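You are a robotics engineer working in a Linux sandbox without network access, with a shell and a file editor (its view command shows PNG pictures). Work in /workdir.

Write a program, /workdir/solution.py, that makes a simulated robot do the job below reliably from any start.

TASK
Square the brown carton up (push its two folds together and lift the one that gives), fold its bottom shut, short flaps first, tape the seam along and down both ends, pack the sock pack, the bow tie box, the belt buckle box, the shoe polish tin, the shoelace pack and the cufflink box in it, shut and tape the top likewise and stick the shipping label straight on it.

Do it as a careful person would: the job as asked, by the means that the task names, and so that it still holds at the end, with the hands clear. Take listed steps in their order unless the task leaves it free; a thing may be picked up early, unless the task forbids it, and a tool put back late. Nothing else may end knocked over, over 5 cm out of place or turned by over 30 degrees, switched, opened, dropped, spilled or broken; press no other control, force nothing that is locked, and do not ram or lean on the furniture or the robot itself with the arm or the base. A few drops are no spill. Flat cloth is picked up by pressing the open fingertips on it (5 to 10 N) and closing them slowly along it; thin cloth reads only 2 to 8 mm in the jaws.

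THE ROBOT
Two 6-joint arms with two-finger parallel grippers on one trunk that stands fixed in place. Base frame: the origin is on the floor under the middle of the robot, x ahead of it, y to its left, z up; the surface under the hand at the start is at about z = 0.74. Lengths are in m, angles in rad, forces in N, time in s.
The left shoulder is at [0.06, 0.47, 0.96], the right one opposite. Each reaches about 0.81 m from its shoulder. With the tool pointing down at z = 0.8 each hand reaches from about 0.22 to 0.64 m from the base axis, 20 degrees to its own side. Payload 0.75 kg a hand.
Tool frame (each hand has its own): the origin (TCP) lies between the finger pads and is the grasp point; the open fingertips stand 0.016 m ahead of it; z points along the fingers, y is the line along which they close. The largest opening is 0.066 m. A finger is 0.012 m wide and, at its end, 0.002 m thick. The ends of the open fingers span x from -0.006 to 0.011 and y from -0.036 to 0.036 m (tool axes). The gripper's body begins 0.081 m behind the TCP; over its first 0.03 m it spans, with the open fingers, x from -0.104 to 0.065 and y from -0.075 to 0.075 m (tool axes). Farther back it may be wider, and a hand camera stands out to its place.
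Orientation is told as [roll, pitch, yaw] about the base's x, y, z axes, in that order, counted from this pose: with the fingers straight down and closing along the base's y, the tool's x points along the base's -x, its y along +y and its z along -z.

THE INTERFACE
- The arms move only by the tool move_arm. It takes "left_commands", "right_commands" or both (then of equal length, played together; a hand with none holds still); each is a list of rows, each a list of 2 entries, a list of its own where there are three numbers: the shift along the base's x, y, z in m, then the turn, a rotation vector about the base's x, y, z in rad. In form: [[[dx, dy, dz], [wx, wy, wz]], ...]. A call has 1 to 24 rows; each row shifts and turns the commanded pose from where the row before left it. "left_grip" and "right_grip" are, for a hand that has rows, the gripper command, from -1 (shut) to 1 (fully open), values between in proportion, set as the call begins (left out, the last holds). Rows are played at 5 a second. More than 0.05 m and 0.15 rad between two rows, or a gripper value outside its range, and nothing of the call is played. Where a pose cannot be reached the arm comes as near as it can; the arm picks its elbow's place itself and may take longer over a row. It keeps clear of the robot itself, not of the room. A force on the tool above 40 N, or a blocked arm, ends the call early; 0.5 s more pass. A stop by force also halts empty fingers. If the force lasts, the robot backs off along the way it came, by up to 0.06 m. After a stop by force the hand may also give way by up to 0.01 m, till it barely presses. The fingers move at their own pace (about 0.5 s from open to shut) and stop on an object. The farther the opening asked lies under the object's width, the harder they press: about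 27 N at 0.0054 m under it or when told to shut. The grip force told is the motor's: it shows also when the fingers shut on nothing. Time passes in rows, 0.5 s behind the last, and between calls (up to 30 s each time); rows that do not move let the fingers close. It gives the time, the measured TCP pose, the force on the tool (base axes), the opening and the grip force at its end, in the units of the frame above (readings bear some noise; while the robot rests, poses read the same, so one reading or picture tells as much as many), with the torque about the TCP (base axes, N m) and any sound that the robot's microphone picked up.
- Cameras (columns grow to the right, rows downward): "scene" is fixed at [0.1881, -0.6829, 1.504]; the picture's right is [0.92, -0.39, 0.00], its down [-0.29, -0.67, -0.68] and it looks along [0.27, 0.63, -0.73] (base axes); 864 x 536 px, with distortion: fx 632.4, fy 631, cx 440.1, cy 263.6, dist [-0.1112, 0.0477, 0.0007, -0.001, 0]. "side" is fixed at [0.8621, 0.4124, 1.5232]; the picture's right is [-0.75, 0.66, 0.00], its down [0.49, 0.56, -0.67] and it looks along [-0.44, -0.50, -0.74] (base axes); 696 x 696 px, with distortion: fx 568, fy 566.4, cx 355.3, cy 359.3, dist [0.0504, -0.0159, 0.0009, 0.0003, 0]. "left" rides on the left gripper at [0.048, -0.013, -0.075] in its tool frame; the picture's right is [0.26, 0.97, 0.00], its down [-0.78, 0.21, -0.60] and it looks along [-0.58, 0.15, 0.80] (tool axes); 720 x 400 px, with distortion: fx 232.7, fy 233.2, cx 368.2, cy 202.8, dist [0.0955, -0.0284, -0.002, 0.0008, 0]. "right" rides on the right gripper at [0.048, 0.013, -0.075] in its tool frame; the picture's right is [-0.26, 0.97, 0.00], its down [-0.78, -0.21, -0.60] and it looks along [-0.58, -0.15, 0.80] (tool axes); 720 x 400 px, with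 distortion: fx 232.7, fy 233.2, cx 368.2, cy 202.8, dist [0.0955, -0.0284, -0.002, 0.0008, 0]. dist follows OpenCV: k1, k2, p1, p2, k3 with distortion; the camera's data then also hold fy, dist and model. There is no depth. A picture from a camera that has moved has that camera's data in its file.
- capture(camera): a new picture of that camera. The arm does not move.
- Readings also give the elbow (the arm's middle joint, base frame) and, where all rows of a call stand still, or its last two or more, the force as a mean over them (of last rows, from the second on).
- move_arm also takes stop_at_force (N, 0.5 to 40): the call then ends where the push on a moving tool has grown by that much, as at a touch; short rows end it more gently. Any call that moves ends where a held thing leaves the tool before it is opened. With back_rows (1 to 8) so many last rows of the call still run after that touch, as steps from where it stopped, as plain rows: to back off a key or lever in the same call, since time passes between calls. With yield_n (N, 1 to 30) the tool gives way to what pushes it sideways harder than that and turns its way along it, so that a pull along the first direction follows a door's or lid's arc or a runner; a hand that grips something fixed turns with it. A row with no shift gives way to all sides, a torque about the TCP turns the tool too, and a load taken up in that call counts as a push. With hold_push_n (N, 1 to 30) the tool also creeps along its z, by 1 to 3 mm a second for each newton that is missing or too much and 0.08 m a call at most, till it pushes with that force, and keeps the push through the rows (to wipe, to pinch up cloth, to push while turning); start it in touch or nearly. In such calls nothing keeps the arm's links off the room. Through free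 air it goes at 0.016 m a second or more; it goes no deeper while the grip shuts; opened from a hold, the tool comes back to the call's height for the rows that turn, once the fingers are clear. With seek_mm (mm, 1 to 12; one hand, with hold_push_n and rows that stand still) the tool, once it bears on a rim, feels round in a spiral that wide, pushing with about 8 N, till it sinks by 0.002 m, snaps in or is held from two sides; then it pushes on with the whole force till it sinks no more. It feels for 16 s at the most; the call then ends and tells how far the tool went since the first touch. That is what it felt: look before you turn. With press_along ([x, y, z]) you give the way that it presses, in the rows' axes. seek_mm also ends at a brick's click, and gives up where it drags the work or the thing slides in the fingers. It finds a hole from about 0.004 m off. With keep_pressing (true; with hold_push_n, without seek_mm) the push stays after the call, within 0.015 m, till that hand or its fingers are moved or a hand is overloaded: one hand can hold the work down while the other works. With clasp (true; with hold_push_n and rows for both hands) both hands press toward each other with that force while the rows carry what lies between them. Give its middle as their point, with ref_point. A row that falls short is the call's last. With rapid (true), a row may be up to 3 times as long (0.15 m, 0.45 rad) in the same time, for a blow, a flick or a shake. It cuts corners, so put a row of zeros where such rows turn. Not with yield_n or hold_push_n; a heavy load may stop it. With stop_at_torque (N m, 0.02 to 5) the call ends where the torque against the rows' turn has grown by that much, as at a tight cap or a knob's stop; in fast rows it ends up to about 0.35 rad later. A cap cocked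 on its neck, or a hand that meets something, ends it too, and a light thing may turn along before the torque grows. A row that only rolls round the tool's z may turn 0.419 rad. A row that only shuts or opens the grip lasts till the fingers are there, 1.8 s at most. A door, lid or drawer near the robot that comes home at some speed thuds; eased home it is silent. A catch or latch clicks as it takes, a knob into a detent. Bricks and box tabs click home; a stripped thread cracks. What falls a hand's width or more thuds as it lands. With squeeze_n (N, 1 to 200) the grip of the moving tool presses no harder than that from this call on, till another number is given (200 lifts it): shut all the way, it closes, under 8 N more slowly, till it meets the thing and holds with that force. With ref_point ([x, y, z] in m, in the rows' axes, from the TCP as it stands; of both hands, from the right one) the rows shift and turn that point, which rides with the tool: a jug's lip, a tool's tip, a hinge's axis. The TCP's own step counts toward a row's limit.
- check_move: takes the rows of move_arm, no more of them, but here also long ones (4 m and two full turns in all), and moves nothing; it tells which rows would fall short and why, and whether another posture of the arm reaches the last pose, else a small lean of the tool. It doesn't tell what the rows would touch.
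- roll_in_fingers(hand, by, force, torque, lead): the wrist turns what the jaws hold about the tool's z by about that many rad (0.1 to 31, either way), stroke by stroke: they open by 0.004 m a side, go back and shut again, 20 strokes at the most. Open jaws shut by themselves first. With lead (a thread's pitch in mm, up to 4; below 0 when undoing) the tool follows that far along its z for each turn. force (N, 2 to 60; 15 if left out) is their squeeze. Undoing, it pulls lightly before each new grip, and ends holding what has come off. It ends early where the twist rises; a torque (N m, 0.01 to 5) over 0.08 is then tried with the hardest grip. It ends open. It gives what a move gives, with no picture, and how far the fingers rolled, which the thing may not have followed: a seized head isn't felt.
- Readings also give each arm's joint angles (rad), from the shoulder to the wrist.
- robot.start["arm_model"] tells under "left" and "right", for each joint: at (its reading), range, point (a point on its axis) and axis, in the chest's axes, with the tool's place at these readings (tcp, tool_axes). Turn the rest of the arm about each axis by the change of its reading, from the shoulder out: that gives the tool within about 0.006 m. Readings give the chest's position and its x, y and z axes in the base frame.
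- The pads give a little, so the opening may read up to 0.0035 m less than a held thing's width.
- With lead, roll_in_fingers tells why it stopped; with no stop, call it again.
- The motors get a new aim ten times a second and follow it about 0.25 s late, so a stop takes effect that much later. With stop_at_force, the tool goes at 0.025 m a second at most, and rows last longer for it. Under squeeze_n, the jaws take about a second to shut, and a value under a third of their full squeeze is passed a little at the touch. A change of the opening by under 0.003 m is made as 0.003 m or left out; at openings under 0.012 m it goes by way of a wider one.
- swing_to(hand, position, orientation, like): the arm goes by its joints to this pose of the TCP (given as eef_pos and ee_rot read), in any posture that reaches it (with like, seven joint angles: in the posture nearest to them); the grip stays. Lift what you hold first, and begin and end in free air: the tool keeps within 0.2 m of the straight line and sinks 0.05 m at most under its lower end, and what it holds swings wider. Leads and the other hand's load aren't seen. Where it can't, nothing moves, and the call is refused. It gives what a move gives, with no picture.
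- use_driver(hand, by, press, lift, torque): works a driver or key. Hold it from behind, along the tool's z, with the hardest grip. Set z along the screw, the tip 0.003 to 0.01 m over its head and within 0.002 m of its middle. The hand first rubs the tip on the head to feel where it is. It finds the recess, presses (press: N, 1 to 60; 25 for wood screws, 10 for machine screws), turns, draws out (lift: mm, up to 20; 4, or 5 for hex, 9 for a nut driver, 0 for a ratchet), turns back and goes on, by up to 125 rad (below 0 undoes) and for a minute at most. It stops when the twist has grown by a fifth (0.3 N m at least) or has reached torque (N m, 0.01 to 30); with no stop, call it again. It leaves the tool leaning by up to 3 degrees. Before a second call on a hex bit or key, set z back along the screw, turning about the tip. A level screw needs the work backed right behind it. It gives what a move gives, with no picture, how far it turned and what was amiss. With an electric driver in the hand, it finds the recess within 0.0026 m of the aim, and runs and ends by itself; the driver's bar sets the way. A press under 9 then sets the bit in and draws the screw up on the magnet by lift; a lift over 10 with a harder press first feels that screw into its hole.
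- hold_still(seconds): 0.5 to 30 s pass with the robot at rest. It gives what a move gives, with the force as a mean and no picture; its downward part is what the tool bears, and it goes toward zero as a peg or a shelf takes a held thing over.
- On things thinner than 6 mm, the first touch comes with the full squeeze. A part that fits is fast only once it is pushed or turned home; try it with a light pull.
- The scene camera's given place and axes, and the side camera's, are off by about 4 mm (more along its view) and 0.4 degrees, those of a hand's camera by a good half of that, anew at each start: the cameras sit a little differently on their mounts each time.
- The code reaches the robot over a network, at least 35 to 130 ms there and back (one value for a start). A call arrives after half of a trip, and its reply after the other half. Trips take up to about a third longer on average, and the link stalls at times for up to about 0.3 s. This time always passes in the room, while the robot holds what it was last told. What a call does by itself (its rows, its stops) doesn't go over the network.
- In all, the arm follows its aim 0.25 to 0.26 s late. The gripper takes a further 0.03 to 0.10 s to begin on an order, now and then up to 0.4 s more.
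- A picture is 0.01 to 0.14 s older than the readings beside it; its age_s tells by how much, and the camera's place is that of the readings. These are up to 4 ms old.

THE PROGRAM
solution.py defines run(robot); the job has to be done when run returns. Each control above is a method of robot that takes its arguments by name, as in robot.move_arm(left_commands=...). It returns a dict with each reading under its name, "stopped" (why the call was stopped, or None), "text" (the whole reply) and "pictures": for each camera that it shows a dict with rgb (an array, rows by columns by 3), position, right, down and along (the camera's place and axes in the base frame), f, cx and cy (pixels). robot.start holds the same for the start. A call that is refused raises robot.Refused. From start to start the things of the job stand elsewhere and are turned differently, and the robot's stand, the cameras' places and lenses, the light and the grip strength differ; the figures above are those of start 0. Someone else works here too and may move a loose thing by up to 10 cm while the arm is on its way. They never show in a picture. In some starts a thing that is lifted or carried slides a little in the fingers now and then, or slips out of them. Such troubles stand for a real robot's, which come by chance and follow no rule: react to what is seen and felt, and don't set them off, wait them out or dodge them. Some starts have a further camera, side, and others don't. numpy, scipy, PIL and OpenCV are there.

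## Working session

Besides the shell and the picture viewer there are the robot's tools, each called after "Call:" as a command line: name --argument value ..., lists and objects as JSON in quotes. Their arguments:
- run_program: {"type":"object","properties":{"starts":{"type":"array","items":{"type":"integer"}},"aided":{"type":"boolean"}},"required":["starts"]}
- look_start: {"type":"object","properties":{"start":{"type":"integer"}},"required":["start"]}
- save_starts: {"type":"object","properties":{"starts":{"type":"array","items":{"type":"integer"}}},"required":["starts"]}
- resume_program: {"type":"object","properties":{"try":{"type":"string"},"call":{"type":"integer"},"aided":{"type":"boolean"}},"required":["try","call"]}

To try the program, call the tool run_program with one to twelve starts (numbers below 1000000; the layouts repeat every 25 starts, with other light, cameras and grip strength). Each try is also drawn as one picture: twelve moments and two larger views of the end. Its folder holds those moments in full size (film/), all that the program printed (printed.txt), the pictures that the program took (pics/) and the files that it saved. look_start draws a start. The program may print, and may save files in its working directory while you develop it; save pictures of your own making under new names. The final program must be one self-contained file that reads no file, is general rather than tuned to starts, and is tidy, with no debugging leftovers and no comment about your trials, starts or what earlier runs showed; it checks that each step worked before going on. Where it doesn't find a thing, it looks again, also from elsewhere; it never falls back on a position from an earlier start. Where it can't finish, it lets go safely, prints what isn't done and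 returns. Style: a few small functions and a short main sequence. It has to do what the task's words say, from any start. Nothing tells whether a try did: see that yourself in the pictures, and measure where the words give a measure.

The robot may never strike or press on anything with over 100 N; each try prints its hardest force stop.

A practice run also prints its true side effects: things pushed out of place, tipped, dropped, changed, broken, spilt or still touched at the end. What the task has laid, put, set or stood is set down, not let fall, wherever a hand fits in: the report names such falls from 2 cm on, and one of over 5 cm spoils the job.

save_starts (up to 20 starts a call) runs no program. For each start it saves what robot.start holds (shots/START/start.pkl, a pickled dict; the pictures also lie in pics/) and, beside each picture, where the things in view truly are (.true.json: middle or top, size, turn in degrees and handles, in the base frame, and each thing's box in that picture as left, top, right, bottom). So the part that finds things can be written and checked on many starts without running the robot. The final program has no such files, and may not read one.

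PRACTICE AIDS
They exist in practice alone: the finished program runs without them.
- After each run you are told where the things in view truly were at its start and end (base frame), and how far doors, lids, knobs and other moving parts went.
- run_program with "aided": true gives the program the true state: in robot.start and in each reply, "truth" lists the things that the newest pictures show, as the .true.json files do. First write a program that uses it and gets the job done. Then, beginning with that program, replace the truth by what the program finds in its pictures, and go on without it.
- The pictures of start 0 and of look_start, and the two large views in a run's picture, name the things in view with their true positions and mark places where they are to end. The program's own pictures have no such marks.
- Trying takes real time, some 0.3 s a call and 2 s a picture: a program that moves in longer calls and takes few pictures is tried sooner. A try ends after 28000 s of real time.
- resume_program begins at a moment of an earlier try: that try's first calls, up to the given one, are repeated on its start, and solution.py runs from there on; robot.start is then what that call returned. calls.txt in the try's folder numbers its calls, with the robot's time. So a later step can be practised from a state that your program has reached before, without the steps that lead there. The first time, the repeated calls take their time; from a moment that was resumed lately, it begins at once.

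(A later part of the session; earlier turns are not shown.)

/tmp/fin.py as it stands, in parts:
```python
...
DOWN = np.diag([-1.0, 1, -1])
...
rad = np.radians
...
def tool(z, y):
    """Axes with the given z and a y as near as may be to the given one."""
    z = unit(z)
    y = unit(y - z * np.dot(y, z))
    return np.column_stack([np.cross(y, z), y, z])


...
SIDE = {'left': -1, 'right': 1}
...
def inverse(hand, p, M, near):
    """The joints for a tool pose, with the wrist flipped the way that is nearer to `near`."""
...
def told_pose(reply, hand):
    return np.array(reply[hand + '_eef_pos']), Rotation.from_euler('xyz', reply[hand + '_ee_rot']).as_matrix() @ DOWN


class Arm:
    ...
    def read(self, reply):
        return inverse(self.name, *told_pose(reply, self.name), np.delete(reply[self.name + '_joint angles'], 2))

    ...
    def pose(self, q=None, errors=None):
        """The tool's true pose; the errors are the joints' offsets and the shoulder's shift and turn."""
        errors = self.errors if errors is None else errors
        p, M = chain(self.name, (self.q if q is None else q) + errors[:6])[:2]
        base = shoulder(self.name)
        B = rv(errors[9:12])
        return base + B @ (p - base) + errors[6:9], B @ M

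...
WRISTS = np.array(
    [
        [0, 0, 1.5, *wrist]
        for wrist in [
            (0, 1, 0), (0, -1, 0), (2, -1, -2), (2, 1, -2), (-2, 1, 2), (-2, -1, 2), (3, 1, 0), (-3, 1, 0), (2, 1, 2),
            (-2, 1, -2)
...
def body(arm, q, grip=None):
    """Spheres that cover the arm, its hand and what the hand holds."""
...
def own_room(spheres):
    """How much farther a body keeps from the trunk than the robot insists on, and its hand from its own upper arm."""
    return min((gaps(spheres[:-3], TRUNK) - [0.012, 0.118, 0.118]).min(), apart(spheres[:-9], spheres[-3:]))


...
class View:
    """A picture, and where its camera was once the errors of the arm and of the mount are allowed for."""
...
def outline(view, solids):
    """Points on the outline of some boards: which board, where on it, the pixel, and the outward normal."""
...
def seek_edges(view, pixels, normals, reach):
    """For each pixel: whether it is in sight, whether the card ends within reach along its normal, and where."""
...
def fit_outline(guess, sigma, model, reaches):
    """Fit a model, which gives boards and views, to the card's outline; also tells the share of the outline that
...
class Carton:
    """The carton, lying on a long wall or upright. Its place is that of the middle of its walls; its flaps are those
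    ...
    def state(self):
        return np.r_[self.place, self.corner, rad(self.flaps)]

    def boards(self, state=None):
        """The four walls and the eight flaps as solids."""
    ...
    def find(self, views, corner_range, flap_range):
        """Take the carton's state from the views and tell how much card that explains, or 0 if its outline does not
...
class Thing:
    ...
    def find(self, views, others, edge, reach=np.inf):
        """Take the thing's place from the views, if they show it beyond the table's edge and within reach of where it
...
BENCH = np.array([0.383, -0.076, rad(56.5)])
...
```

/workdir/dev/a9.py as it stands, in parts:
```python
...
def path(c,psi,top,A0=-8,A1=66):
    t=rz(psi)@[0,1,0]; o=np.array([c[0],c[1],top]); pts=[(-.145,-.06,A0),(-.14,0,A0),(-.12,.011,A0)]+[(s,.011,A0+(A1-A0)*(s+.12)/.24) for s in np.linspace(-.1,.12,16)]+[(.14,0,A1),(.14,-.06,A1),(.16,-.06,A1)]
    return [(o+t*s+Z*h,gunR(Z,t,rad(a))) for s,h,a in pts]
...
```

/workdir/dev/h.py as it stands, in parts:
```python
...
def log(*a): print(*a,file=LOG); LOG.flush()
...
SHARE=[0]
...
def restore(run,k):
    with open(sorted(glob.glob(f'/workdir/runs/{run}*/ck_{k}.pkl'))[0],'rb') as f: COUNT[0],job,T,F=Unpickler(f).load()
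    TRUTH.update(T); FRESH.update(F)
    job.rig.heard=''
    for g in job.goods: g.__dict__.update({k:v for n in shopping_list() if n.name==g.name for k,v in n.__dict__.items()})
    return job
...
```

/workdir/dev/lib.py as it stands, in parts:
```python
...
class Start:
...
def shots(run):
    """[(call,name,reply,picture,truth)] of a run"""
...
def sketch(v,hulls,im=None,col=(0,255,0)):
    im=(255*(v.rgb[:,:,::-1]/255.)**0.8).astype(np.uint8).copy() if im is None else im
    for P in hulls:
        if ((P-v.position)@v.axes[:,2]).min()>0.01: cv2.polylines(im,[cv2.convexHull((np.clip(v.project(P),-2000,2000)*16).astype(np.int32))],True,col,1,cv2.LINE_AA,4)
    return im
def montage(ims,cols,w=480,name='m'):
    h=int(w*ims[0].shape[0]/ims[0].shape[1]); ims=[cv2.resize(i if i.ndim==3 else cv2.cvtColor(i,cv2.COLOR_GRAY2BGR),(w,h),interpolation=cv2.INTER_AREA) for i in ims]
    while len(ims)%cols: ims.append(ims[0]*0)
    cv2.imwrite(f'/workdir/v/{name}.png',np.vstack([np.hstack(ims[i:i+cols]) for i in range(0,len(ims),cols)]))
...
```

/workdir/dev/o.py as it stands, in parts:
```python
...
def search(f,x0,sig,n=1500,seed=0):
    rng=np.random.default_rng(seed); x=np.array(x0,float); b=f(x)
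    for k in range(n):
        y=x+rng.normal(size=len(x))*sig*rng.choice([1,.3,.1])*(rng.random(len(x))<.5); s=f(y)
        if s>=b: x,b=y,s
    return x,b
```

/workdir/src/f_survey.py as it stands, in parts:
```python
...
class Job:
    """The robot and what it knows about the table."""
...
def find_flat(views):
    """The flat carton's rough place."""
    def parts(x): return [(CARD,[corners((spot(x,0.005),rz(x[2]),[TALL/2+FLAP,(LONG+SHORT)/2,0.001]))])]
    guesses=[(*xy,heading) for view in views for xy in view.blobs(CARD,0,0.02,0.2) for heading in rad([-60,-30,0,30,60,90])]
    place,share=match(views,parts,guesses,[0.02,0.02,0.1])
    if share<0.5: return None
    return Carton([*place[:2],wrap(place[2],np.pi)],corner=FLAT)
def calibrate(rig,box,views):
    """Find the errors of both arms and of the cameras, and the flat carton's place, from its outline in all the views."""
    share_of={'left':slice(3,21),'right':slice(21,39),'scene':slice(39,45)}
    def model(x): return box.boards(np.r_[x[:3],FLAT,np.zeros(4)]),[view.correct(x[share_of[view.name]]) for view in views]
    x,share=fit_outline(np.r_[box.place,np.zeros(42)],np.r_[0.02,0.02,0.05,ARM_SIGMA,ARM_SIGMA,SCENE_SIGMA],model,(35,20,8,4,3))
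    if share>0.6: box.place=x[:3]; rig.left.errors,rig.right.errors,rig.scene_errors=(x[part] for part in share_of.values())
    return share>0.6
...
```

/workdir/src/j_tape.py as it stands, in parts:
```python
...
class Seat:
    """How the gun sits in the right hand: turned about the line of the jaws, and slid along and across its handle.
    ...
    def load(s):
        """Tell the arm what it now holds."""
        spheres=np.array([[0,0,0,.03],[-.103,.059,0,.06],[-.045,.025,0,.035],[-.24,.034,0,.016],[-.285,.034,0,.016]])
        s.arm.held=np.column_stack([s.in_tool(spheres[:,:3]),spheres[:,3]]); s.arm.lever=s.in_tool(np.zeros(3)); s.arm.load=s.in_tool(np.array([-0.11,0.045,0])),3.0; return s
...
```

View /workdir/v/m.png

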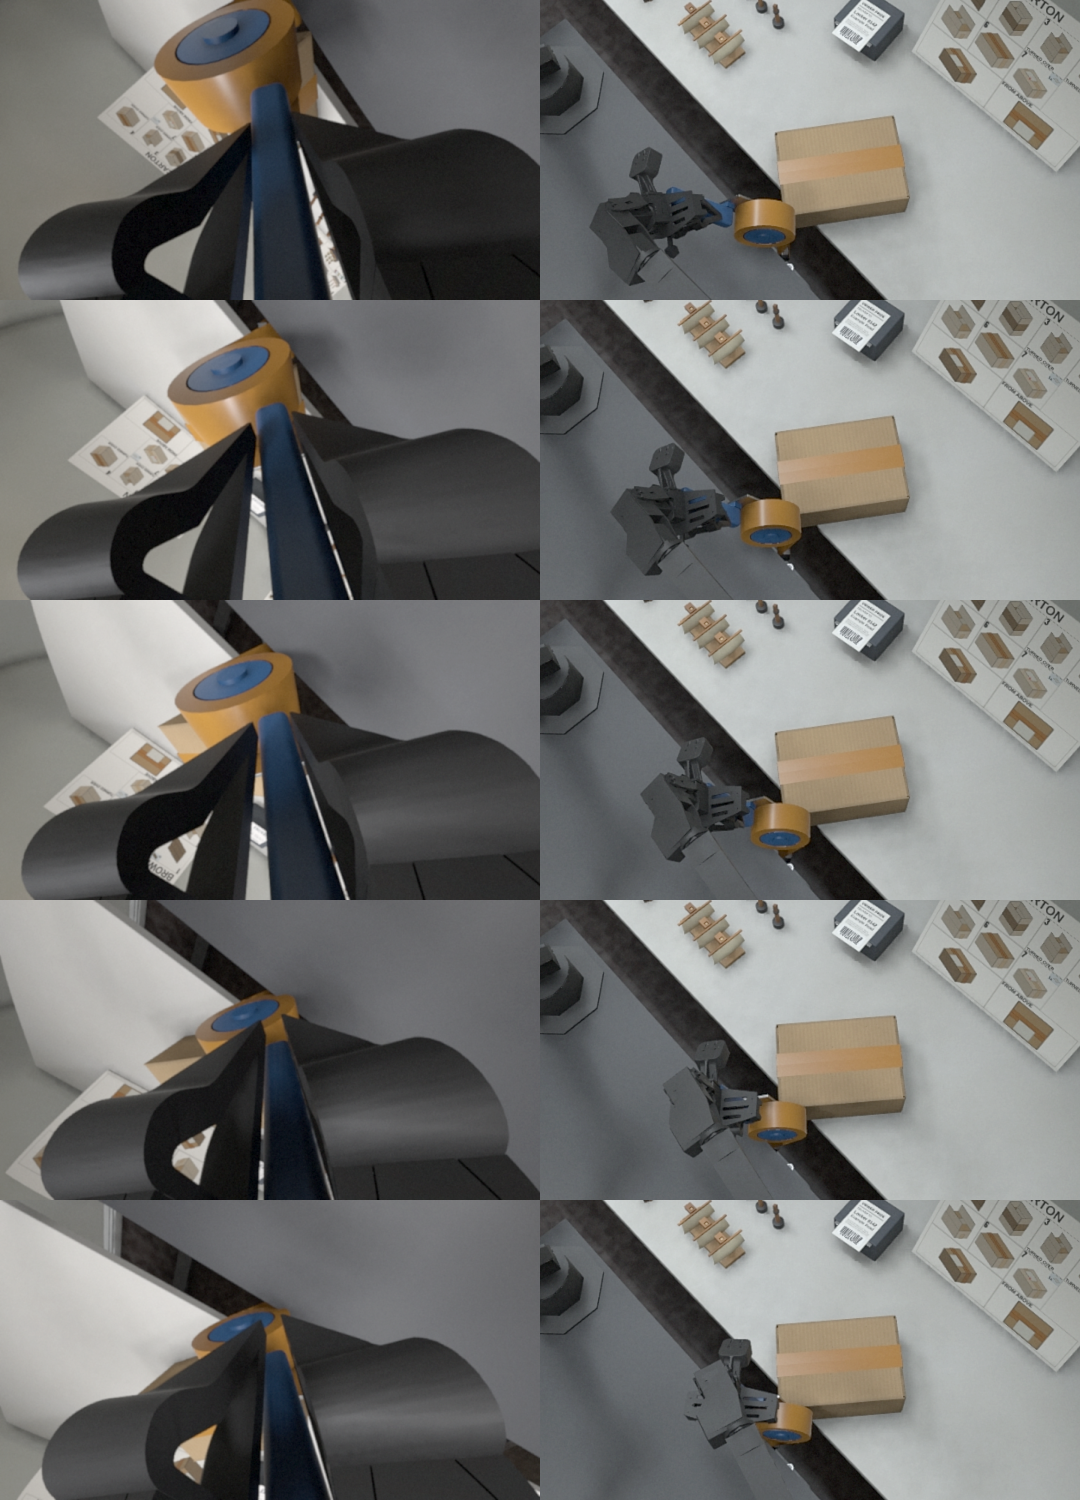

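```bash
cd /workdir && python3 - <<'P'
exec(open('/workdir/dev/lib.py').read())
job=restore('086_start59',11); r=job.rig.right; r.errors[:]=0; r.grip=-1
for sl in (0,0.19,0.33):
  seat=Seat(r,(sl,0,0)).load()
  for q in np.linspace([1.669,0.515,1.23,-0.585,1.734,0.615],[1.334,0.422,1.448,0.004,1.542,0.516],3):
        p,M=r.pose(q); G=M@seat.M.T; mid=p+G@(np.array([-0.144,0.051,0])-seat.grip); print(sl,q.round(2),p.round(3),'roller',(p-G@seat.grip).round(3),'mid in tool',(M.T@(mid-p)*1000).round(),'room',own_room(body(r,q)).round(3))
import json
for f in sorted(glob.glob('/workdir/runs/090*/pics/*right.json'))[:1]: print(open(f).read()[:300])
S=shots('090')
for s in S[:2]:
    for t in s[5]:
        if 'gun' in t['name']: print(t)
P
for r in 086_start59 086_start92 086_start93 086_start95 086_start62 086_start101 086_start57; do grep -A8 'roll_down True' runs/$r/log.txt | grep -E 'snap|m r' | cut -c1-45,80-160 | sed -E 's/ +/ /g' | head -8; echo; done
```

```text
0 [ 1.67  0.52  1.23 -0.58  1.73  0.62] [ 0.126 -0.027  0.984] roller [ 0.095 -0.174  0.866] mid in tool [ 37. -17.  24.] room -0.006
0 [ 1.5   0.47  1.34 -0.29  1.64  0.57] [ 0.146 -0.053  0.948] roller [ 0.06  -0.191  0.849] mid in tool [ 37. -17.  24.] room -0.023
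0 [1.33 0.42 1.45 0.   1.54 0.52] [ 0.156 -0.071  0.928] roller [ 0.02  -0.183  0.853] mid in tool [ 37. -17.  24.] room -0.019
0.19 [ 1.67  0.52  1.23 -0.58  1.73  0.62] [ 0.126 -0.027  0.984] roller [ 0.121 -0.16   0.847] mid in tool [ 32. -17.  31.] room -0.025
0.19 [ 1.5   0.47  1.34 -0.29  1.64  0.57] [ 0.146 -0.053  0.948] roller [ 0.081 -0.181  0.822] mid in tool [ 32. -17.  31.] room -0.05
0.19 [1.33 0.42 1.45 0.   1.54 0.52] [ 0.156 -0.071  0.928] roller [ 0.035 -0.173  0.822] mid in tool [ 32. -17.  31.] room -0.05
0.33 [ 1.67  0.52  1.23 -0.58  1.73  0.62] [ 0.126 -0.027  0.984] roller [ 0.14  -0.146  0.835] mid in tool [ 27. -17.  35.] room -0.037
0.33 [ 1.5   0.47  1.34 -0.29  1.64  0.57] [ 0.146 -0.053  0.948] roller [ 0.098 -0.169  0.805] mid in tool [ 27. -17.  35.] room -0.067
0.33 [1.33 0.42 1.45 0.   1.54 0.52] [ 0.156 -0.071  0.928] roller [ 0.047 -0.163  0.801] mid in tool [ 27. -17.  35.] room -0.071
{"position": [0.0514, -0.0441, 1.031], "right": [-0.531, 0.6152, -0.5827], "down": [0.1621, 0.7487, 0.6428], "along": [0.8317, 0.2468, -0.4973], "f": 232.7, "cx": 368.2, "cy": 202.8, "fy": 233.2, "dist": [0.0955, -0.0284, -0.002, 0.0008, 0], "model": "radial", "age_s": 0.127}
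{'name': 'blue tape gun', 'centre': [0.171, -0.06, 0.947], 'size': [0.307, 0.125, 0.058], 'yaw': -52.0, 'tilt': 81, 'foot_top_z': [0.786, 1.107], 'handles': [[0.122, -0.005, 1.006]]}
{'name': 'blue tape gun', 'centre': [0.171, -0.06, 0.947], 'size': [0.307, 0.125, 0.058], 'yaw': -52.0, 'tilt': 81, 'foot_top_z': [0.786, 1.107], 'handles': [[0.122, -0.005, 1.006]]}
663 m r at [0.029 0.02 1.041] err [-3 -1 -1]0.023 q [ 2.02 0.54 1.34 -1.17 1.68 0.66] F [-6.3, 14.4, -5.8]
 !! 663 ['heard: snap']
667 m r at [ 0.112 -0.021 1.055] err [ 0 0 0.] w 0.0226 q [ 1.7 0.38 1.22 -0.58 1.72 0.31] F [0.2, 0.1, -9.8]
668 m r at [ 0.424 -0.398 1.302] err [-3 -1 w 0.0218 q [-0.31 -0.37 1.87 1.65 1.16 0.39] F [8.4, -1.8, 1.1]
1229 m r at [0.063 0.02 0.96 ] err [20 -1 1] w 0.0218 q [ 1.95 0.65 1.43 -1.16 1.61 0.85] F [0.6, 13.9, -7.6]
 !! 1229 ['heard: snap']
1233 m r at [ 0.124 -0.022 0.995] err [ 9 -3 0.] w 0.0218 q [ 1.67 0.46 1.3 -0.57 1.67 0.47] F [-1.2, -1.2, -4.3]
1234 m r at [ 0.434 -0.401 1.291] err [-2 0] w 0.0218 q [-0.3 -0.35 1.89 1.67 1.14 0.4 ] F [8.4, -2.3, 1.1]

430 m r at [0.044 0.013 1.039] err [-1 -2 -3]0.023 q [ 1.98 0.59 1.2 -1.16 1.78 0.56] F [-6.1, 15.3, -4.3]
 !! 430 ['heard: snap']
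434 m r at [ 0.197 -0.269 1.124] err [-4 -1 w 0.022 q [ 0.27 -0.26 2.07 1.05 1.94 0.33] F [7.1, 2.3, -3.1]
435 m r at [ 0.467 -0.493 0.949] err [ 46 100. 0. 0.] w 0.0217 q [-0.36 0.12 2.5 2.22 1.04 0.19] F [1.0, 0.0, 0.0]
920 m r at [0.078 0.02 0.958] err [29 1 -1] w 0.0224 q [ 1.92 0.7 1.3 -1.17 1.69 0.74] F [4.5, 15.2, -9.4]
 !! 921 ['heard: snap']
924 m r at [ 0.113 -0.045 0.986] err [ 2 -1 w 0.0219 q [ 1.69 0.47 1.28 -0.55 1.76 0.36] F [-1.4, 4.2, -8.2]
925 m r at [ 0.162 -0.09 0.987] err [ 2 -1 0.] w 0.0219 q [ 1.37 0.34 1.38 -0.11 1.72 0.32] F [2.7, 13.7, -2.9]

433 m r at [0.053 0.007 1.024] err [ 2 -3 -1]0.0228 q [ 2.01 0.45 1.56 -1.29 1.52 0.8 ] F [-5.0, 12.6, -7.1]
 !! 433 ['heard: snap']
437 m r at [ 0.104 -0.06 1.024] err [ 2 -3 w 0.0223 q [ 1.78 0.28 1.49 -0.68 1.61 0.39] F [0.1, -0.1, -10.4]
438 m r at [ 0.313 -0.188 1.162] err [-96 180. 0. 0.] w 0.0218 q [ 0.36 -0.28 2.18 1.66 1.2 0.15] F [8.6, 3.5, -1.6]
936 m r at [0.082 0.03 0.943] err [22 1 0] w 0.0219 q [ 1.91 0.75 1.28 -1.17 1.64 0.79] F [2.5, 17.3, -9.3]
 !! 936 ['heard: snap']
940 m r at [ 0.095 -0.028 0.973] err [7 0 5] w 0.0223 q [ 1.74 0.53 1.24 -0.56 1.72 0.38] F [1.3, 0.5, -4.8]
941 m r at [ 0.269 -0.123 1.115] err [-73 70. 0. 0.] w 0.0218 q [ 0.65 -0.24 2.1 1.33 0.95 0.52] F [8.3, 6.4, -2.1]

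407 m r at [0.049 0.019 1.036] err [ 2 -2 -3]0.0236 q [ 1.97 0.55 1.31 -1.17 1.72 0.76] F [-4.8, 13.5, -6.0]
 !! 407 ['heard: snap']
411 m r at [ 0.125 -0.069 1.033] err [ 0 -3 w 0.0232 q [ 1.47 0.25 1.35 -0.13 1.7 0.35] F [0.4, 13.6, -1.7]
412 m r at [ 0.571 -0.259 1.1 ] err [-22 70. 0.] w 0.0217 q [ 0.25 0.1 1.9 2.22 0.49 -0.44] F [12.4, 2.2, -5.1]
900 m r at [0.058 0.014 0.965] err [10 -1 -1] w 0.022 q [ 1.95 0.64 1.38 -1.12 1.67 0.81] F [-3.5, 12.8, -5.7]
 !! 900 ['heard: snap']
904 m r at [ 0.088 -0.039 0.989] err [ 4 -1 w 0.0217 q [ 1.73 0.44 1.32 -0.52 1.73 0.43] F [-0.8, 2.8, -8.8]
905 m r at [ 0.121 -0.07 0.991] err [ 3 -3 w 0.0217 q [ 1.45 0.32 1.4 -0.08 1.67 0.39] F [1.7, 13.5, -1.5]

572 m r at [0.054 0.021 1.015] err [ 0 1 -3]0.0222 q [ 1.95 0.62 1.27 -1.12 1.7 0.8 ] F [-4.8, 15.1, -6.7]
576 m r at [ 0.128 -0.039 1.035] err [ 2 0 w 0.0217 q [ 1.65 0.41 1.22 -0.54 1.76 0.45] F [0.4, 1.3, -9.9]
577 m r at [ 0.33 -0.214 0.989] err [-95 100. 0. 0.] w 0.022 q [0.32 0.16 1.91 0.99 1.43 0.52] F [9.0, 3.2, -5.9]
578 m r at [ 0.422 -0.315 1.025] err [-3 1 w 0.022 q [-0.1 0.08 2.13 1.48 1.33 0.54] F [8.8, -1.5, -6.6]
711 m r at [0.049 0.014 1.036] err [ 1 -1 -5] w 0.0235 q [ 1.96 0.58 1.25 -1.1 1.72 0.66] F [-5.8, 15.3, -5.3]
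 !! 711 ['heard: snap']
715 m r at [ 0.231 -0.275 1.107] err [-2 0 w 0.0217 q [ 0.27 -0.19 1.93 0.92 1.88 0.54] F [7.6, 3.2, -3.0]
716 m r at [ 0.488 -0.541 0.867] err [-4 0 w 0.022 q [-0.47 0.33 2.31 2.03 0.81 0.45] F [1.7, -0.6, 1.1]

359 m r at [0.048 0.011 1.03 ] err [ 2 -2 0]0.0229 q [ 2. 0.45 1.53 -1.26 1.53 0.75] F [-4.5, 12.7, -5.7]
 !! 359 ['heard: snap']
363 m r at [ 0.148 -0.092 1.021] err [ 2 -3 0.0217 q [ 1.46 0.17 1.51 -0.22 1.57 0.35] F [0.1, 2.2, -8.3]
364 m r at [ 0.389 -0.273 1.078] err [-27 40. 0. 0.] w 0.0217 q [ 0.06 -0.18 2.25 1.55 1.13 0.2 ] F [10.5, 0.7, -3.2]
870 m r at [ 0.049 -0.002 0.948] err [ 6 -4 w 0.0217 q [ 2.01 0.53 1.72 -1.3 1.43 1. ] F [-2.5, 11.0, -9.1]
 !! 870 ['heard: snap']
874 m r at [ 0.109 -0.057 0.988] err [ 1 -6 w 0.0217 q [ 1.83 0.35 1.64 -0.88 1.55 0.61] F [0.0, -1.7, -10.4]
875 m r at [ 0.027 -0.137 1.217] err [-2 -5 w 0.0217 q [ 1.29 -0.29 1.54 0.69 1.53 0.14] F [-1.3, 0.2, -8.7]

507 m r at [ 0.041 -0.01 1.03 ] err [-1 -3 w 0.0227 q [ 2. 0.49 1.39 -1.13 1.75 0.71] F [-5.1, 13.7, -5.3]
 !! 507 ['heard: snap']
511 m r at [ 0.187 -0.22 1.058] err [ 0 -2 w 0.0216 q [ 0.58 -0.06 1.94 0.78 1.82 0.45] F [6.9, 5.4, -2.3]
512 m r at [ 0.436 -0.447 0.922] err [ 44 110. 0. 0.] w 0.0216 q [-0.35 0.15 2.53 2. 1.08 0.27] F [1.2, -0.4, -0.3]
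986 m r at [0.073 0.016 0.949] err [18 -1 0] w 0.0221 q [ 1.92 0.69 1.33 -1.14 1.69 0.84] F [2.8, 16.6, -8.3]
 !! 986 ['heard: snap']
990 m r at [ 0.123 -0.056 0.982] err [ 1 -4 w 0.0218 q [ 1.66 0.45 1.33 -0.55 1.77 0.45] F [0.9, 1.5, -7.3]
991 m r at [ 0.357 -0.243 0.984] err [-41 40. 0. 0.] w 0.0216 q [0.22 0.03 2.08 1.02 1.21 0.1 ] F [10.3, 2.5, -5.0]
```

```bash
cd /workdir && cat >> dev/lib.py <<'P'
def pics_of(run):
    """shots-like entries rebuilt from the pics folder of a run of the final build"""
    d=sorted(glob.glob(f'/workdir/runs/{run}*'))[-1]; st=Start(0).start; mount={}
    for h in SIDE:
        c=st['pictures'][h]; p,M=told_pose(st,h); mount[h]=(np.array(c['position'])-p)@M,M.T@tool(c['along'],np.array(c['down']))
    out=[]
    for f in sorted(glob.glob(d+'/pics/*.png'),key=lambda f:int(os.path.basename(f).split('_')[0])):
        n,name=os.path.basename(f)[:-4].split('_'); c=json.load(open(f[:-4]+'.json')); c['file']=f; r={}
        if name in SIDE:
            M=tool(c['along'],np.array(c['down']))@mount[name][1].T; p=np.array(c['position'])-M@mount[name][0]
            r={name+'_eef_pos':p,name+'_ee_rot':Rotation.from_matrix(M@DOWN.T).as_euler('xyz'),name+'_joint angles':np.insert(inverse(name,p,M,WRISTS[0]),2,0)}
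        if name!='side': out.append((int(n),name,r,c,None,[]))
    return out
def pic_view(rig,s):
    rig.reply=s[2]; rgb=cv2.imread(s[3]['file'])[:,:,::-1].copy(); v=View(rig,s[1],dict(s[3],rgb=rgb)); v.call=s[0]; return v
def job_from_pics(run):
    S=pics_of(run); job=Job(Start(0)); rig=job.rig; sc=[k for k,s in enumerate(S) if s[1]=='scene']
    first=[k for k in sc if S[k][0]>1][0]; last=sc[sc.index(first)+1]
    box=find_flat([pic_view(rig,s) for s in S[:first+1]]); calibrate(rig,box,[pic_view(rig,s) for s in S[first+1:last+1]]); job.box=box; return job,S
P
cat src/i_flaps.py; python3 - <<'P'
exec(open('/workdir/dev/lib.py').read())
job,S=job_from_pics('087_start209'); print(SHARE,job.box.place,job.rig.scene_errors)
pickle.dump((job.rig.left.errors,job.rig.right.errors,job.rig.scene_errors),open('/tmp/e209.pkl','wb'))
print([(s[0],s[1][0]) for s in S[-45:]])
P
tail -110 runs/087_start209/calls.txt | awk '{printf "%s:%d%s ", $1,$2,substr($4,1,1)}'
```

```text
SECTION='Folding the flaps'
NOTE='The force (N) that a fingertip needs to bend a flap.'
CREASE={'long':5.5,'short':4.0}
def on_flap(box,out,angle,M,face=1):
    """Fingertip pose on the flap of the wall that faces `out`, on its outer or inner face, and the way to push it."""
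    tilt=rad(angle); normal=face*(np.sin(tilt)*Z+np.cos(tilt)*out); hinge=out*[SHORT+BOARD,LONG+BOARD,0]/2-Z*0.004*abs(out[1])
    point=hinge+np.interp(angle,[0,90,130],[0.064,0.052,0.045])*(np.cos(tilt)*Z-np.sin(tilt)*out)+normal*BOARD/2
    return box.at(*poke(point,normal,M)),-rz(box.place[2])@normal
def flap_step(box,kind,hand,angle,effort=0):
    """Pose and push of one hand while both bend a pair of flaps."""
    def by_angle(*values): return np.interp(angle,[0,90,160],values)
    if kind=='long': M=attitude(170,-0.7,-0.42) if hand=='left' else attitude(-10,0.55,0.3)
    else: M=attitude(90,0,-by_angle(0.45,0.25,-0.06)) if hand=='left' else attitude(-90,by_angle(0.45,0.1,0),by_angle(0.3,0.25,-0.04))
    pose,way=on_flap(box,-SIDE[hand]*(X if kind=='long' else Y),angle,M); return pose,way*effort*CREASE[kind]
def fold(job,kind,deepest):
    """Bend a pair of flaps from their rest to an angle or till one jams, a hand on each, and let them spring back."""
    rig=job.rig; box=job.box; pair={'left':2,'right':0} if kind=='long' else {'left':1,'right':3}; n=max(round((deepest-box.flaps[list(pair.values())].min())/10),2); angles={}
    def way(hand,*ends): return [flap_step(box,kind,hand,angle)[0] for angle in np.linspace(*ends)]
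    for hand,arm in rig.arms.items():
        rest=min(box.flaps[pair[hand]],deepest-30); angles[hand]=np.r_[rest+np.array([-25 if kind=='long' else -35,-18,-11,-4,4]),np.linspace(rest+12,deepest,n)]
        poses=way(hand,angles[hand][0],deepest,12); travel(rig,arm,[raised(arm,poses[0],0.05)]+poses,job.around(),1 if (hand,kind)==('left','short') else -1)
    job.check_box()
    for k,effort in enumerate([0,0,0,0,0.35,0.7]+[1]*(n-1)):
        steps={hand:flap_step(box,kind,hand,angles[hand][k],effort) for hand in SIDE}
        if not rig.servo(**{hand:[step] for hand,step in steps.items()}): break
        if any((pose[0]-rig.at(rig.arms[hand])[0])@push>0.018*CREASE[kind] for hand,(pose,push) in steps.items()): break
    rig.wait(4); rig.left.relax(); rig.right.relax(); back={}
    for hand,arm in rig.arms.items():
        reached=angles[hand][k]; box.flaps[pair[hand]]=max(0.58*reached,box.flaps[pair[hand]]); poses=way(hand,reached-12,reached*0.5-7,5); back[hand]=poses+[raised(arm,poses[-1],0.06)]
    rig.go(0.012,**back)
def flap_pinch(box,angle,lift=0):
    """The right hand's pose that pinches the nearer long flap from above."""
    bent=ry(rad(angle)); return box.at(bent@Z*(0.055+lift)-X*(SHORT+BOARD)/2,bent@attitude(-90,0,0.35))
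def carry_and_spread(job):
    """Carry the open carton by a flap to where both hands can work on it, bend its long flaps outward, and draw the
    far one sideways as far as the carton is out of square."""
    rig=job.rig; left,right=rig.left,rig.right; box=job.box; there=Carton(BENCH,True,box.sealed); near,far=box.flaps[::2]; shift=BENCH-box.place; shift[2]=wrap(shift[2],np.pi)
    way=[flap_pinch(box,near,0.06),flap_pinch(box,near)]+[up(flap_pinch(Carton(box.place+shift*part,True,box.sealed),near),0.012) for part in np.linspace(0,1,7)]+[flap_pinch(there,near)]
    travel(rig,right,way+[flap_pinch(there,-40)],job.around(),0)
    if job.box_moved(): return
    rig.go(right=way[1]); rig.settle(right)
    if rig.grip(right,-1)>0.0008:
        rig.go(0.012,right=way[2:]); rig.settle(right); box.place=BENCH.copy()
        def inside(angle,drawn=0):
            (p,M),push=on_flap(box,X,angle,attitude(-90,-0.3,-0.5),-1); return (p+rz(BENCH[2])@Y*SHORT*np.cos(box.corner)*(drawn-0.5),M),push
        travel(rig,left,[raised(left,inside(far+35)[0],0.05)]+[inside(angle)[0] for angle in (far+35,0,-40)],job.around(),-1); rig.go(0.012,left=[inside(far+35)[0],inside(far+15)[0]])
        steps=list(zip([*np.linspace(near,-40,6),-40],[*np.linspace(far,-40,6),-40],[0,2,3.2,3.7,4.1,4.5,4.5],[0,0,0.2,0.5,0.8,1,1.2]))
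        rig.servo(left=[(inside(angle,drawn)[0],inside(angle)[1]*force) for _,angle,force,drawn in steps],right=[(flap_pinch(box,angle),-inside(0)[1]*force) for angle,_,force,_ in steps])
        left.relax(); right.relax(); rig.go(left=[inside(angle,1)[0] for angle in (-30,-20,0,15)],right=[flap_pinch(box,angle) for angle in (-32,-25,-21,-21)]); box.flaps[::2]=-18
    rig.grip(right,0); rig.go(left=raised(left,left.pose(),0.05),right=back_off(right.pose(),0.07))
def is_set_up(box): return on_bench(box) and box.flaps[::2].max()<-7
def set_up(job):
    box=job.box; clear(job,[])
    for askew in rad([5,6,7,8]):
        carry_and_spread(job); job.look_at_box(6,20)
        if is_set_up(box) and abs(box.corner-np.pi/2)<askew: return
    raise Trouble('the carton could not be set up for folding')
def shut_flaps(job):
    """Fold the short flaps, so far that they stay flat, and then the long ones."""
    box=job.box
    for flat in (80,70,55,55):
        if box.flaps[::2].max()<38:
            if not is_set_up(box): set_up(job)
            if box.flaps[1::2].min()<80: fold(job,'short',160); job.look_at_box(6,80)
            if box.flaps[1::2].min()<flat or not on_bench(box,0.03): continue
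        else: bring_back(job)
        fold(job,'long',90); job.look_at_box(4,60)
        if box.flaps[::2].min()>38: return
        box.flaps[1::2]=np.minimum(box.flaps[1::2],64)
    raise Trouble('the flaps would not fold shut')
[np.float64(0.9738058551617874)] [ 0.57  -0.389 -0.039] [ 0.002  0.001 -0.    -0.002 -0.002  0.001]
[(817, 'r'), (819, 'r'), (822, 's'), (823, 's'), (826, 'l'), (831, 'r'), (840, 's'), (841, 'l'), (842, 'r'), (864, 'l'), (866, 'l'), (871, 'r'), (873, 'r'), (876, 's'), (881, 's'), (882, 'l'), (883, 'r'), (896, 'l'), (898, 'l'), (902, 'r'), (904, 'r'), (907, 's'), (909, 's'), (910, 'l'), (911, 'r'), (933, 'l'), (935, 'l'), (940, 'r'), (942, 'r'), (945, 's'), (948, 'l'), (950, 'l'), (953, 'r'), (955, 'r'), (957, 's'), (960, 'l'), (962, 'l'), (967, 'r'), (969, 'r'), (972, 's'), (975, 'l'), (977, 'l'), (980, 'r'), (982, 'r'), (984, 's')]
833:1669m 834:1669c 835:1677m 836:1683m 837:1685m 838:1686m 839:1686c 840:1687c 841:1687c 842:1690m 843:1692m 844:1698m 845:1700m 846:1701m 847:1701m 848:1702m 849:1704m 850:1705m 851:1706m 852:1712m 853:1713m 854:1713c 855:1716m 856:1716c 857:1722m 858:1724m 859:1729m 860:1729c 861:1734m 862:1734c 863:1739m 864:1741m 865:1741c 866:1753m 867:1753c 868:1753c 869:1753c 870:1758m 871:1759m 872:1759m 873:1761m 874:1765m 875:1766m 876:1771m 877:1773m 878:1775m 879:1776m 880:1777m 881:1779m 882:1780m 883:1781m 884:1782m 885:1783m 886:1783m 887:1785m 888:1787m 889:1788m 890:1791m 891:1791c 892:1795m 893:1795c 894:1800m 895:1802m 896:1805m 897:1807m 898:1807c 899:1811m 900:1811c 901:1817m 902:1819m 903:1819c 904:1828m 905:1829m 906:1829c 907:1833m 908:1833c 909:1838m 910:1843m 911:1843c 912:1846m 913:1846c 914:1851m 915:1851c 916:1857m 917:1862m 918:1862c 919:1866m 920:1866c 921:1872m 922:1873m 923:1879m 924:1880m 925:1880c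 926:1885m 927:1885c 928:1890m 929:1892m 930:1892c 931:1901m 932:1902m 933:1902c 934:1906m 935:1906c 936:1911m 937:1917m 938:1917c 939:1919m 940:1919c 941:1924m 942:1925c 
```

```bash
cd /workdir && cat > /tmp/a.py <<'P'
exec(open('/workdir/dev/lib.py').read())
S=pics_of('087_start209'); job=Job(Start(0)); rig=job.rig; rig.left.errors,rig.right.errors,rig.scene_errors=pickle.load(open('/tmp/e209.pkl','rb'))
for a,b in ((864,876),(896,907),(933,945),(933,957),(960,972)):
    V=[pic_view(rig,s) for s in S if a<=s[0]<=b]
    box=Carton(BENCH,True,True); box.flaps[::2]=-18 if a>880 else 0
    r=box.find(V,6,20); print(a,b,r,SHARE,box.place,deg(box.corner),box.flaps)
    if a==933 and b==945:
        ims=[]
        x,_=fit_outline(box.state(),np.r_[0.02,0.02,0.1,rad([6]+[8]*4)],lambda x:(box.boards(x),V),(20,12,7,4,3)); print(x[:2],deg(x[2:]))
        for v in V:
            im=sketch(v,[]); which,local,pixels,normals=outline(v,box.boards(x)); seen,there,edges=seek_edges(v,pixels,normals,3)
            for p,s_,t in zip(pixels,seen,there): cv2.circle(im,tuple(p.astype(int)),2,(0,255,0) if t else (0,0,255) if s_ else (255,0,0),-1)
            print(v.name,seen.sum(),there.sum()); ims.append(im if v.name!='scene' else im[40:440,:720])
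        montage(ims,2,640)
P
python3 /tmp/a.py
```

```text
864 876 0 [np.float64(0.44820295983086683)] [ 0.383 -0.076  0.986] 90.0 [0. 0. 0. 0.]
896 907 140189.16 [np.float64(0.6202783300198808)] [ 0.382 -0.152  0.086] 91.80697034866562 [ 2.823  0.946 -5.626  2.914]
933 945 0 [np.float64(0.482421875)] [ 0.383 -0.076  0.986] 90.0 [-18.   0. -18.   0.]
[ 0.379 -0.079] [ 57.574  90.362 -14.786   4.387 -18.565   4.104]
left 79 49
left 59 59
right 124 98
right 107 72
scene 142 125
933 957 0 [np.float64(0.42938931297709926)] [ 0.383 -0.076  0.986] 90.0 [-18.   0. -18.   0.]
960 972 0 [np.float64(0.437984496124031)] [ 0.383 -0.076  0.986] 90.0 [-18.   0. -18.   0.]
```

View /workdir/v/m.png

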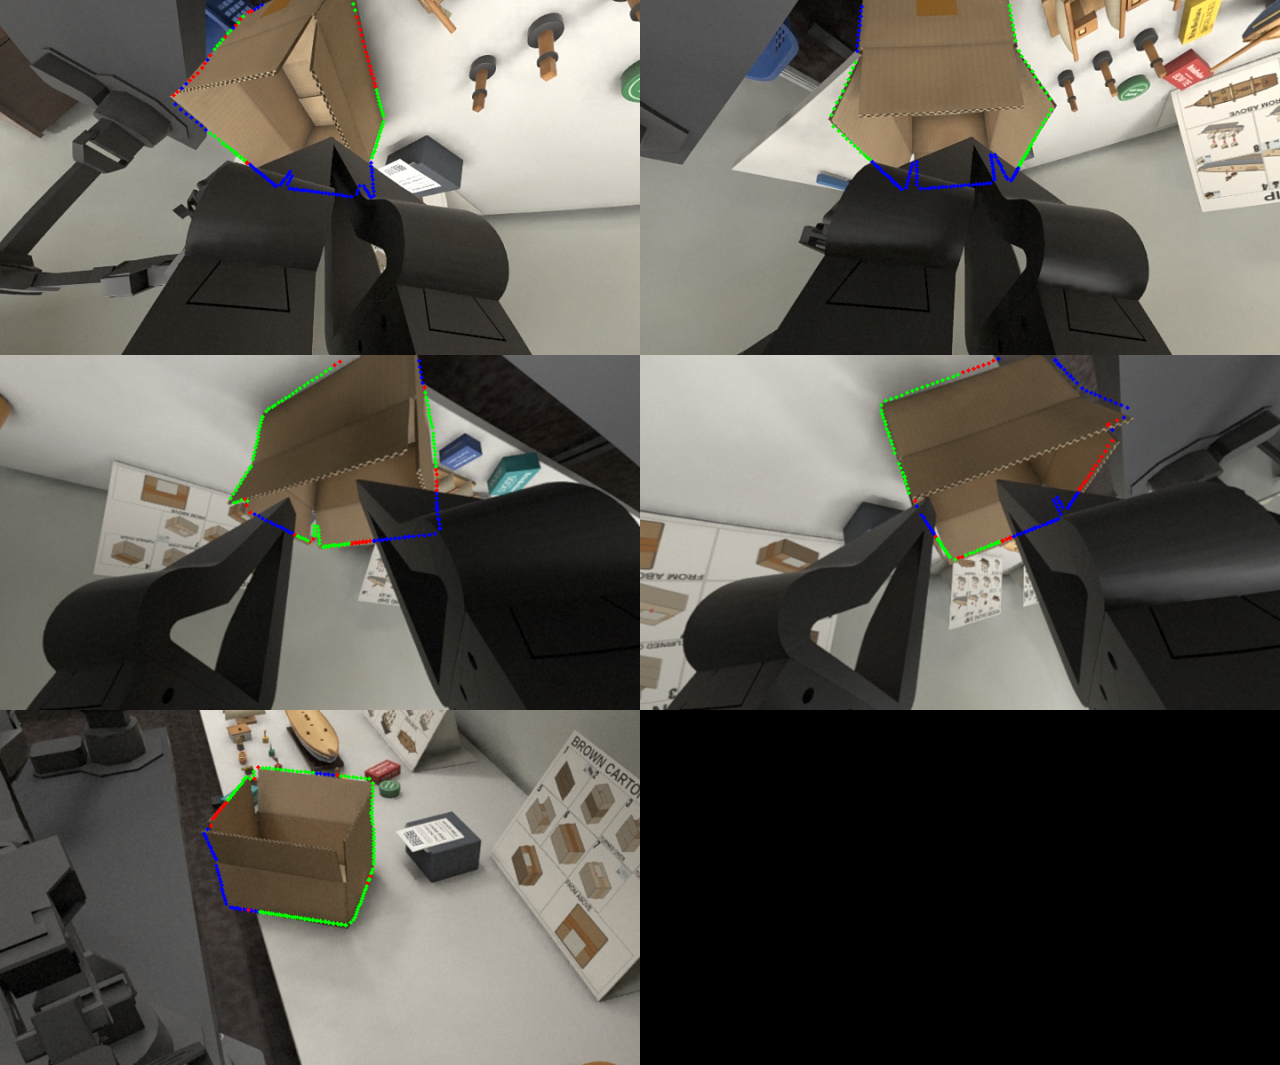

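```bash
cd /workdir && python3 - <<'P'
import glob,re,numpy as np
for d in sorted(glob.glob('runs/08[3-6]*')):
    L=open(d+'/log.txt').read(); ok=[];bad=[];E=[]
    for m in re.finditer(r'## (\d+) box (\d+) ([UL]) (\S+) .*?(?:ERR \[(.*?)\] (\S+))? \|',L):
        (ok if int(m[2]) else bad).append(float(m[4]))
        if int(m[2]) and m[5] and m[3]=='U': E.append([float(x) for x in m[5].split()[:2]]+[float(m[6])])
    cal=re.search(r'cal \w+ (\S+) \S+ n=(\d+)',L); E=np.array(E or [[0,0,0]])
    if ok: print(d[5:],int(d.split('start')[1])%25,'cal',cal and cal.groups(),'min %.2f med %.2f'%(min(ok),np.median(ok)),'rej',bad,'err',np.median(E,0),np.abs(E).max(0))
P
cat src/h_square.py | sed -n '/^def on_bench/,$p'
```

```text
083_start51 1 cal ('0.96', '15') min 0.59 med 0.76 rej [0.27, 0.27, 0.46] err [ 3.   -5.    0.15] [5. 8. 1.]
083_start52 2 cal ('0.82', '15') min 0.75 med 0.88 rej [0.29] err [0. 0. 0.] [0 0 0]
083_start53 3 cal ('0.93', '15') min 0.55 med 0.77 rej [0.24, 0.47, 0.15] err [ 7.  -6.   0.5] [9.  7.  1.9]
083_start54 4 cal ('0.97', '15') min 0.59 med 0.89 rej [0.32, 0.28, 0.38] err [-1.5   1.   -0.25] [4.  3.  1.7]
083_start55 5 cal ('0.96', '15') min 0.52 med 0.76 rej [0.32, 0.33, 0.22, 0.32] err [-1.   -5.   -0.15] [5.  7.  3.6]
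083_start56 6 cal ('0.80', '15') min 0.52 med 0.83 rej [0.3, 0.27, 0.33, 0.36, 0.13, 0.26, 0.11] err [-2.  -5.  -0.5] [6.  6.  1.8]
083_start57 7 cal ('0.95', '15') min 0.52 med 0.85 rej [0.24, 0.25, 0.35, 0.41] err [1.5 1.  0.2] [3.  2.  0.9]
083_start59 9 cal ('0.97', '15') min 0.94 med 0.95 rej [] err [0. 0. 0.] [0 0 0]
083_start62 12 cal ('0.93', '15') min 0.90 med 0.91 rej [] err [0. 0. 0.] [0 0 0]
083_start63 13 cal ('0.97', '15') min 0.56 med 0.82 rej [0.44, 0.41, 0.33] err [ 1.   0.  -0.2] [2. 2. 1.]
def on_bench(box,within=0.024): return norm((box.place-BENCH)*[1,1,0.15])<within
def bring_back(job,fit=lambda box:True):
    """Slide the carton back to the bench if it has left it or does not stand fit for a purpose."""
    for _ in range(3):
        if on_bench(job.box,0.032) and fit(job.box): return
        clasp(job,[np.r_[spot(place,job.box.rim()-0.045),place[2],0] for place in np.linspace(job.box.place,BENCH,6)],1,left=(64,90,115),right=(62,35,65))
        job.box.place=BENCH.copy(); job.look_at_box()
def swing_down(job):
    """Lift the carton near one long wall, so that it swings on to the other, and set it down."""
    box=job.box; start=np.r_[box.at(np.array([-0.048,0,-0.06]))[0],box.place[2],0]; lifted=start+[0,0,0.05,0,0.25]
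    arc=[np.r_[spot(LYING,0.188*np.cos(angle))+rz(LYING[2])@X*(0.188*np.sin(angle)-0.13),LYING[2],0.8] for angle in rad([19,26,33,40,45])]
    clasp(job,[*np.linspace(start,lifted,4),*np.linspace(lifted,arc[0]+[-0.02,0,0.022,0,0],7)[1:],*arc],2,left=(54,65,115),right=(45,35,65))
    job.box=Carton(LYING,sealed=True); job.look_at_box(1,20,or_else=[box])
def lay_down(job):
    for _ in range(3):
        if job.box.upright: bring_back(job); swing_down(job)
    if job.box.upright: raise Trouble('the carton could not be turned over')Traceback (most recent call last):
  File "<stdin>", line 3, in <module>
FileNotFoundError: [Errno 2] No such file or directory: 'runs/084_start59/log.txt'
```

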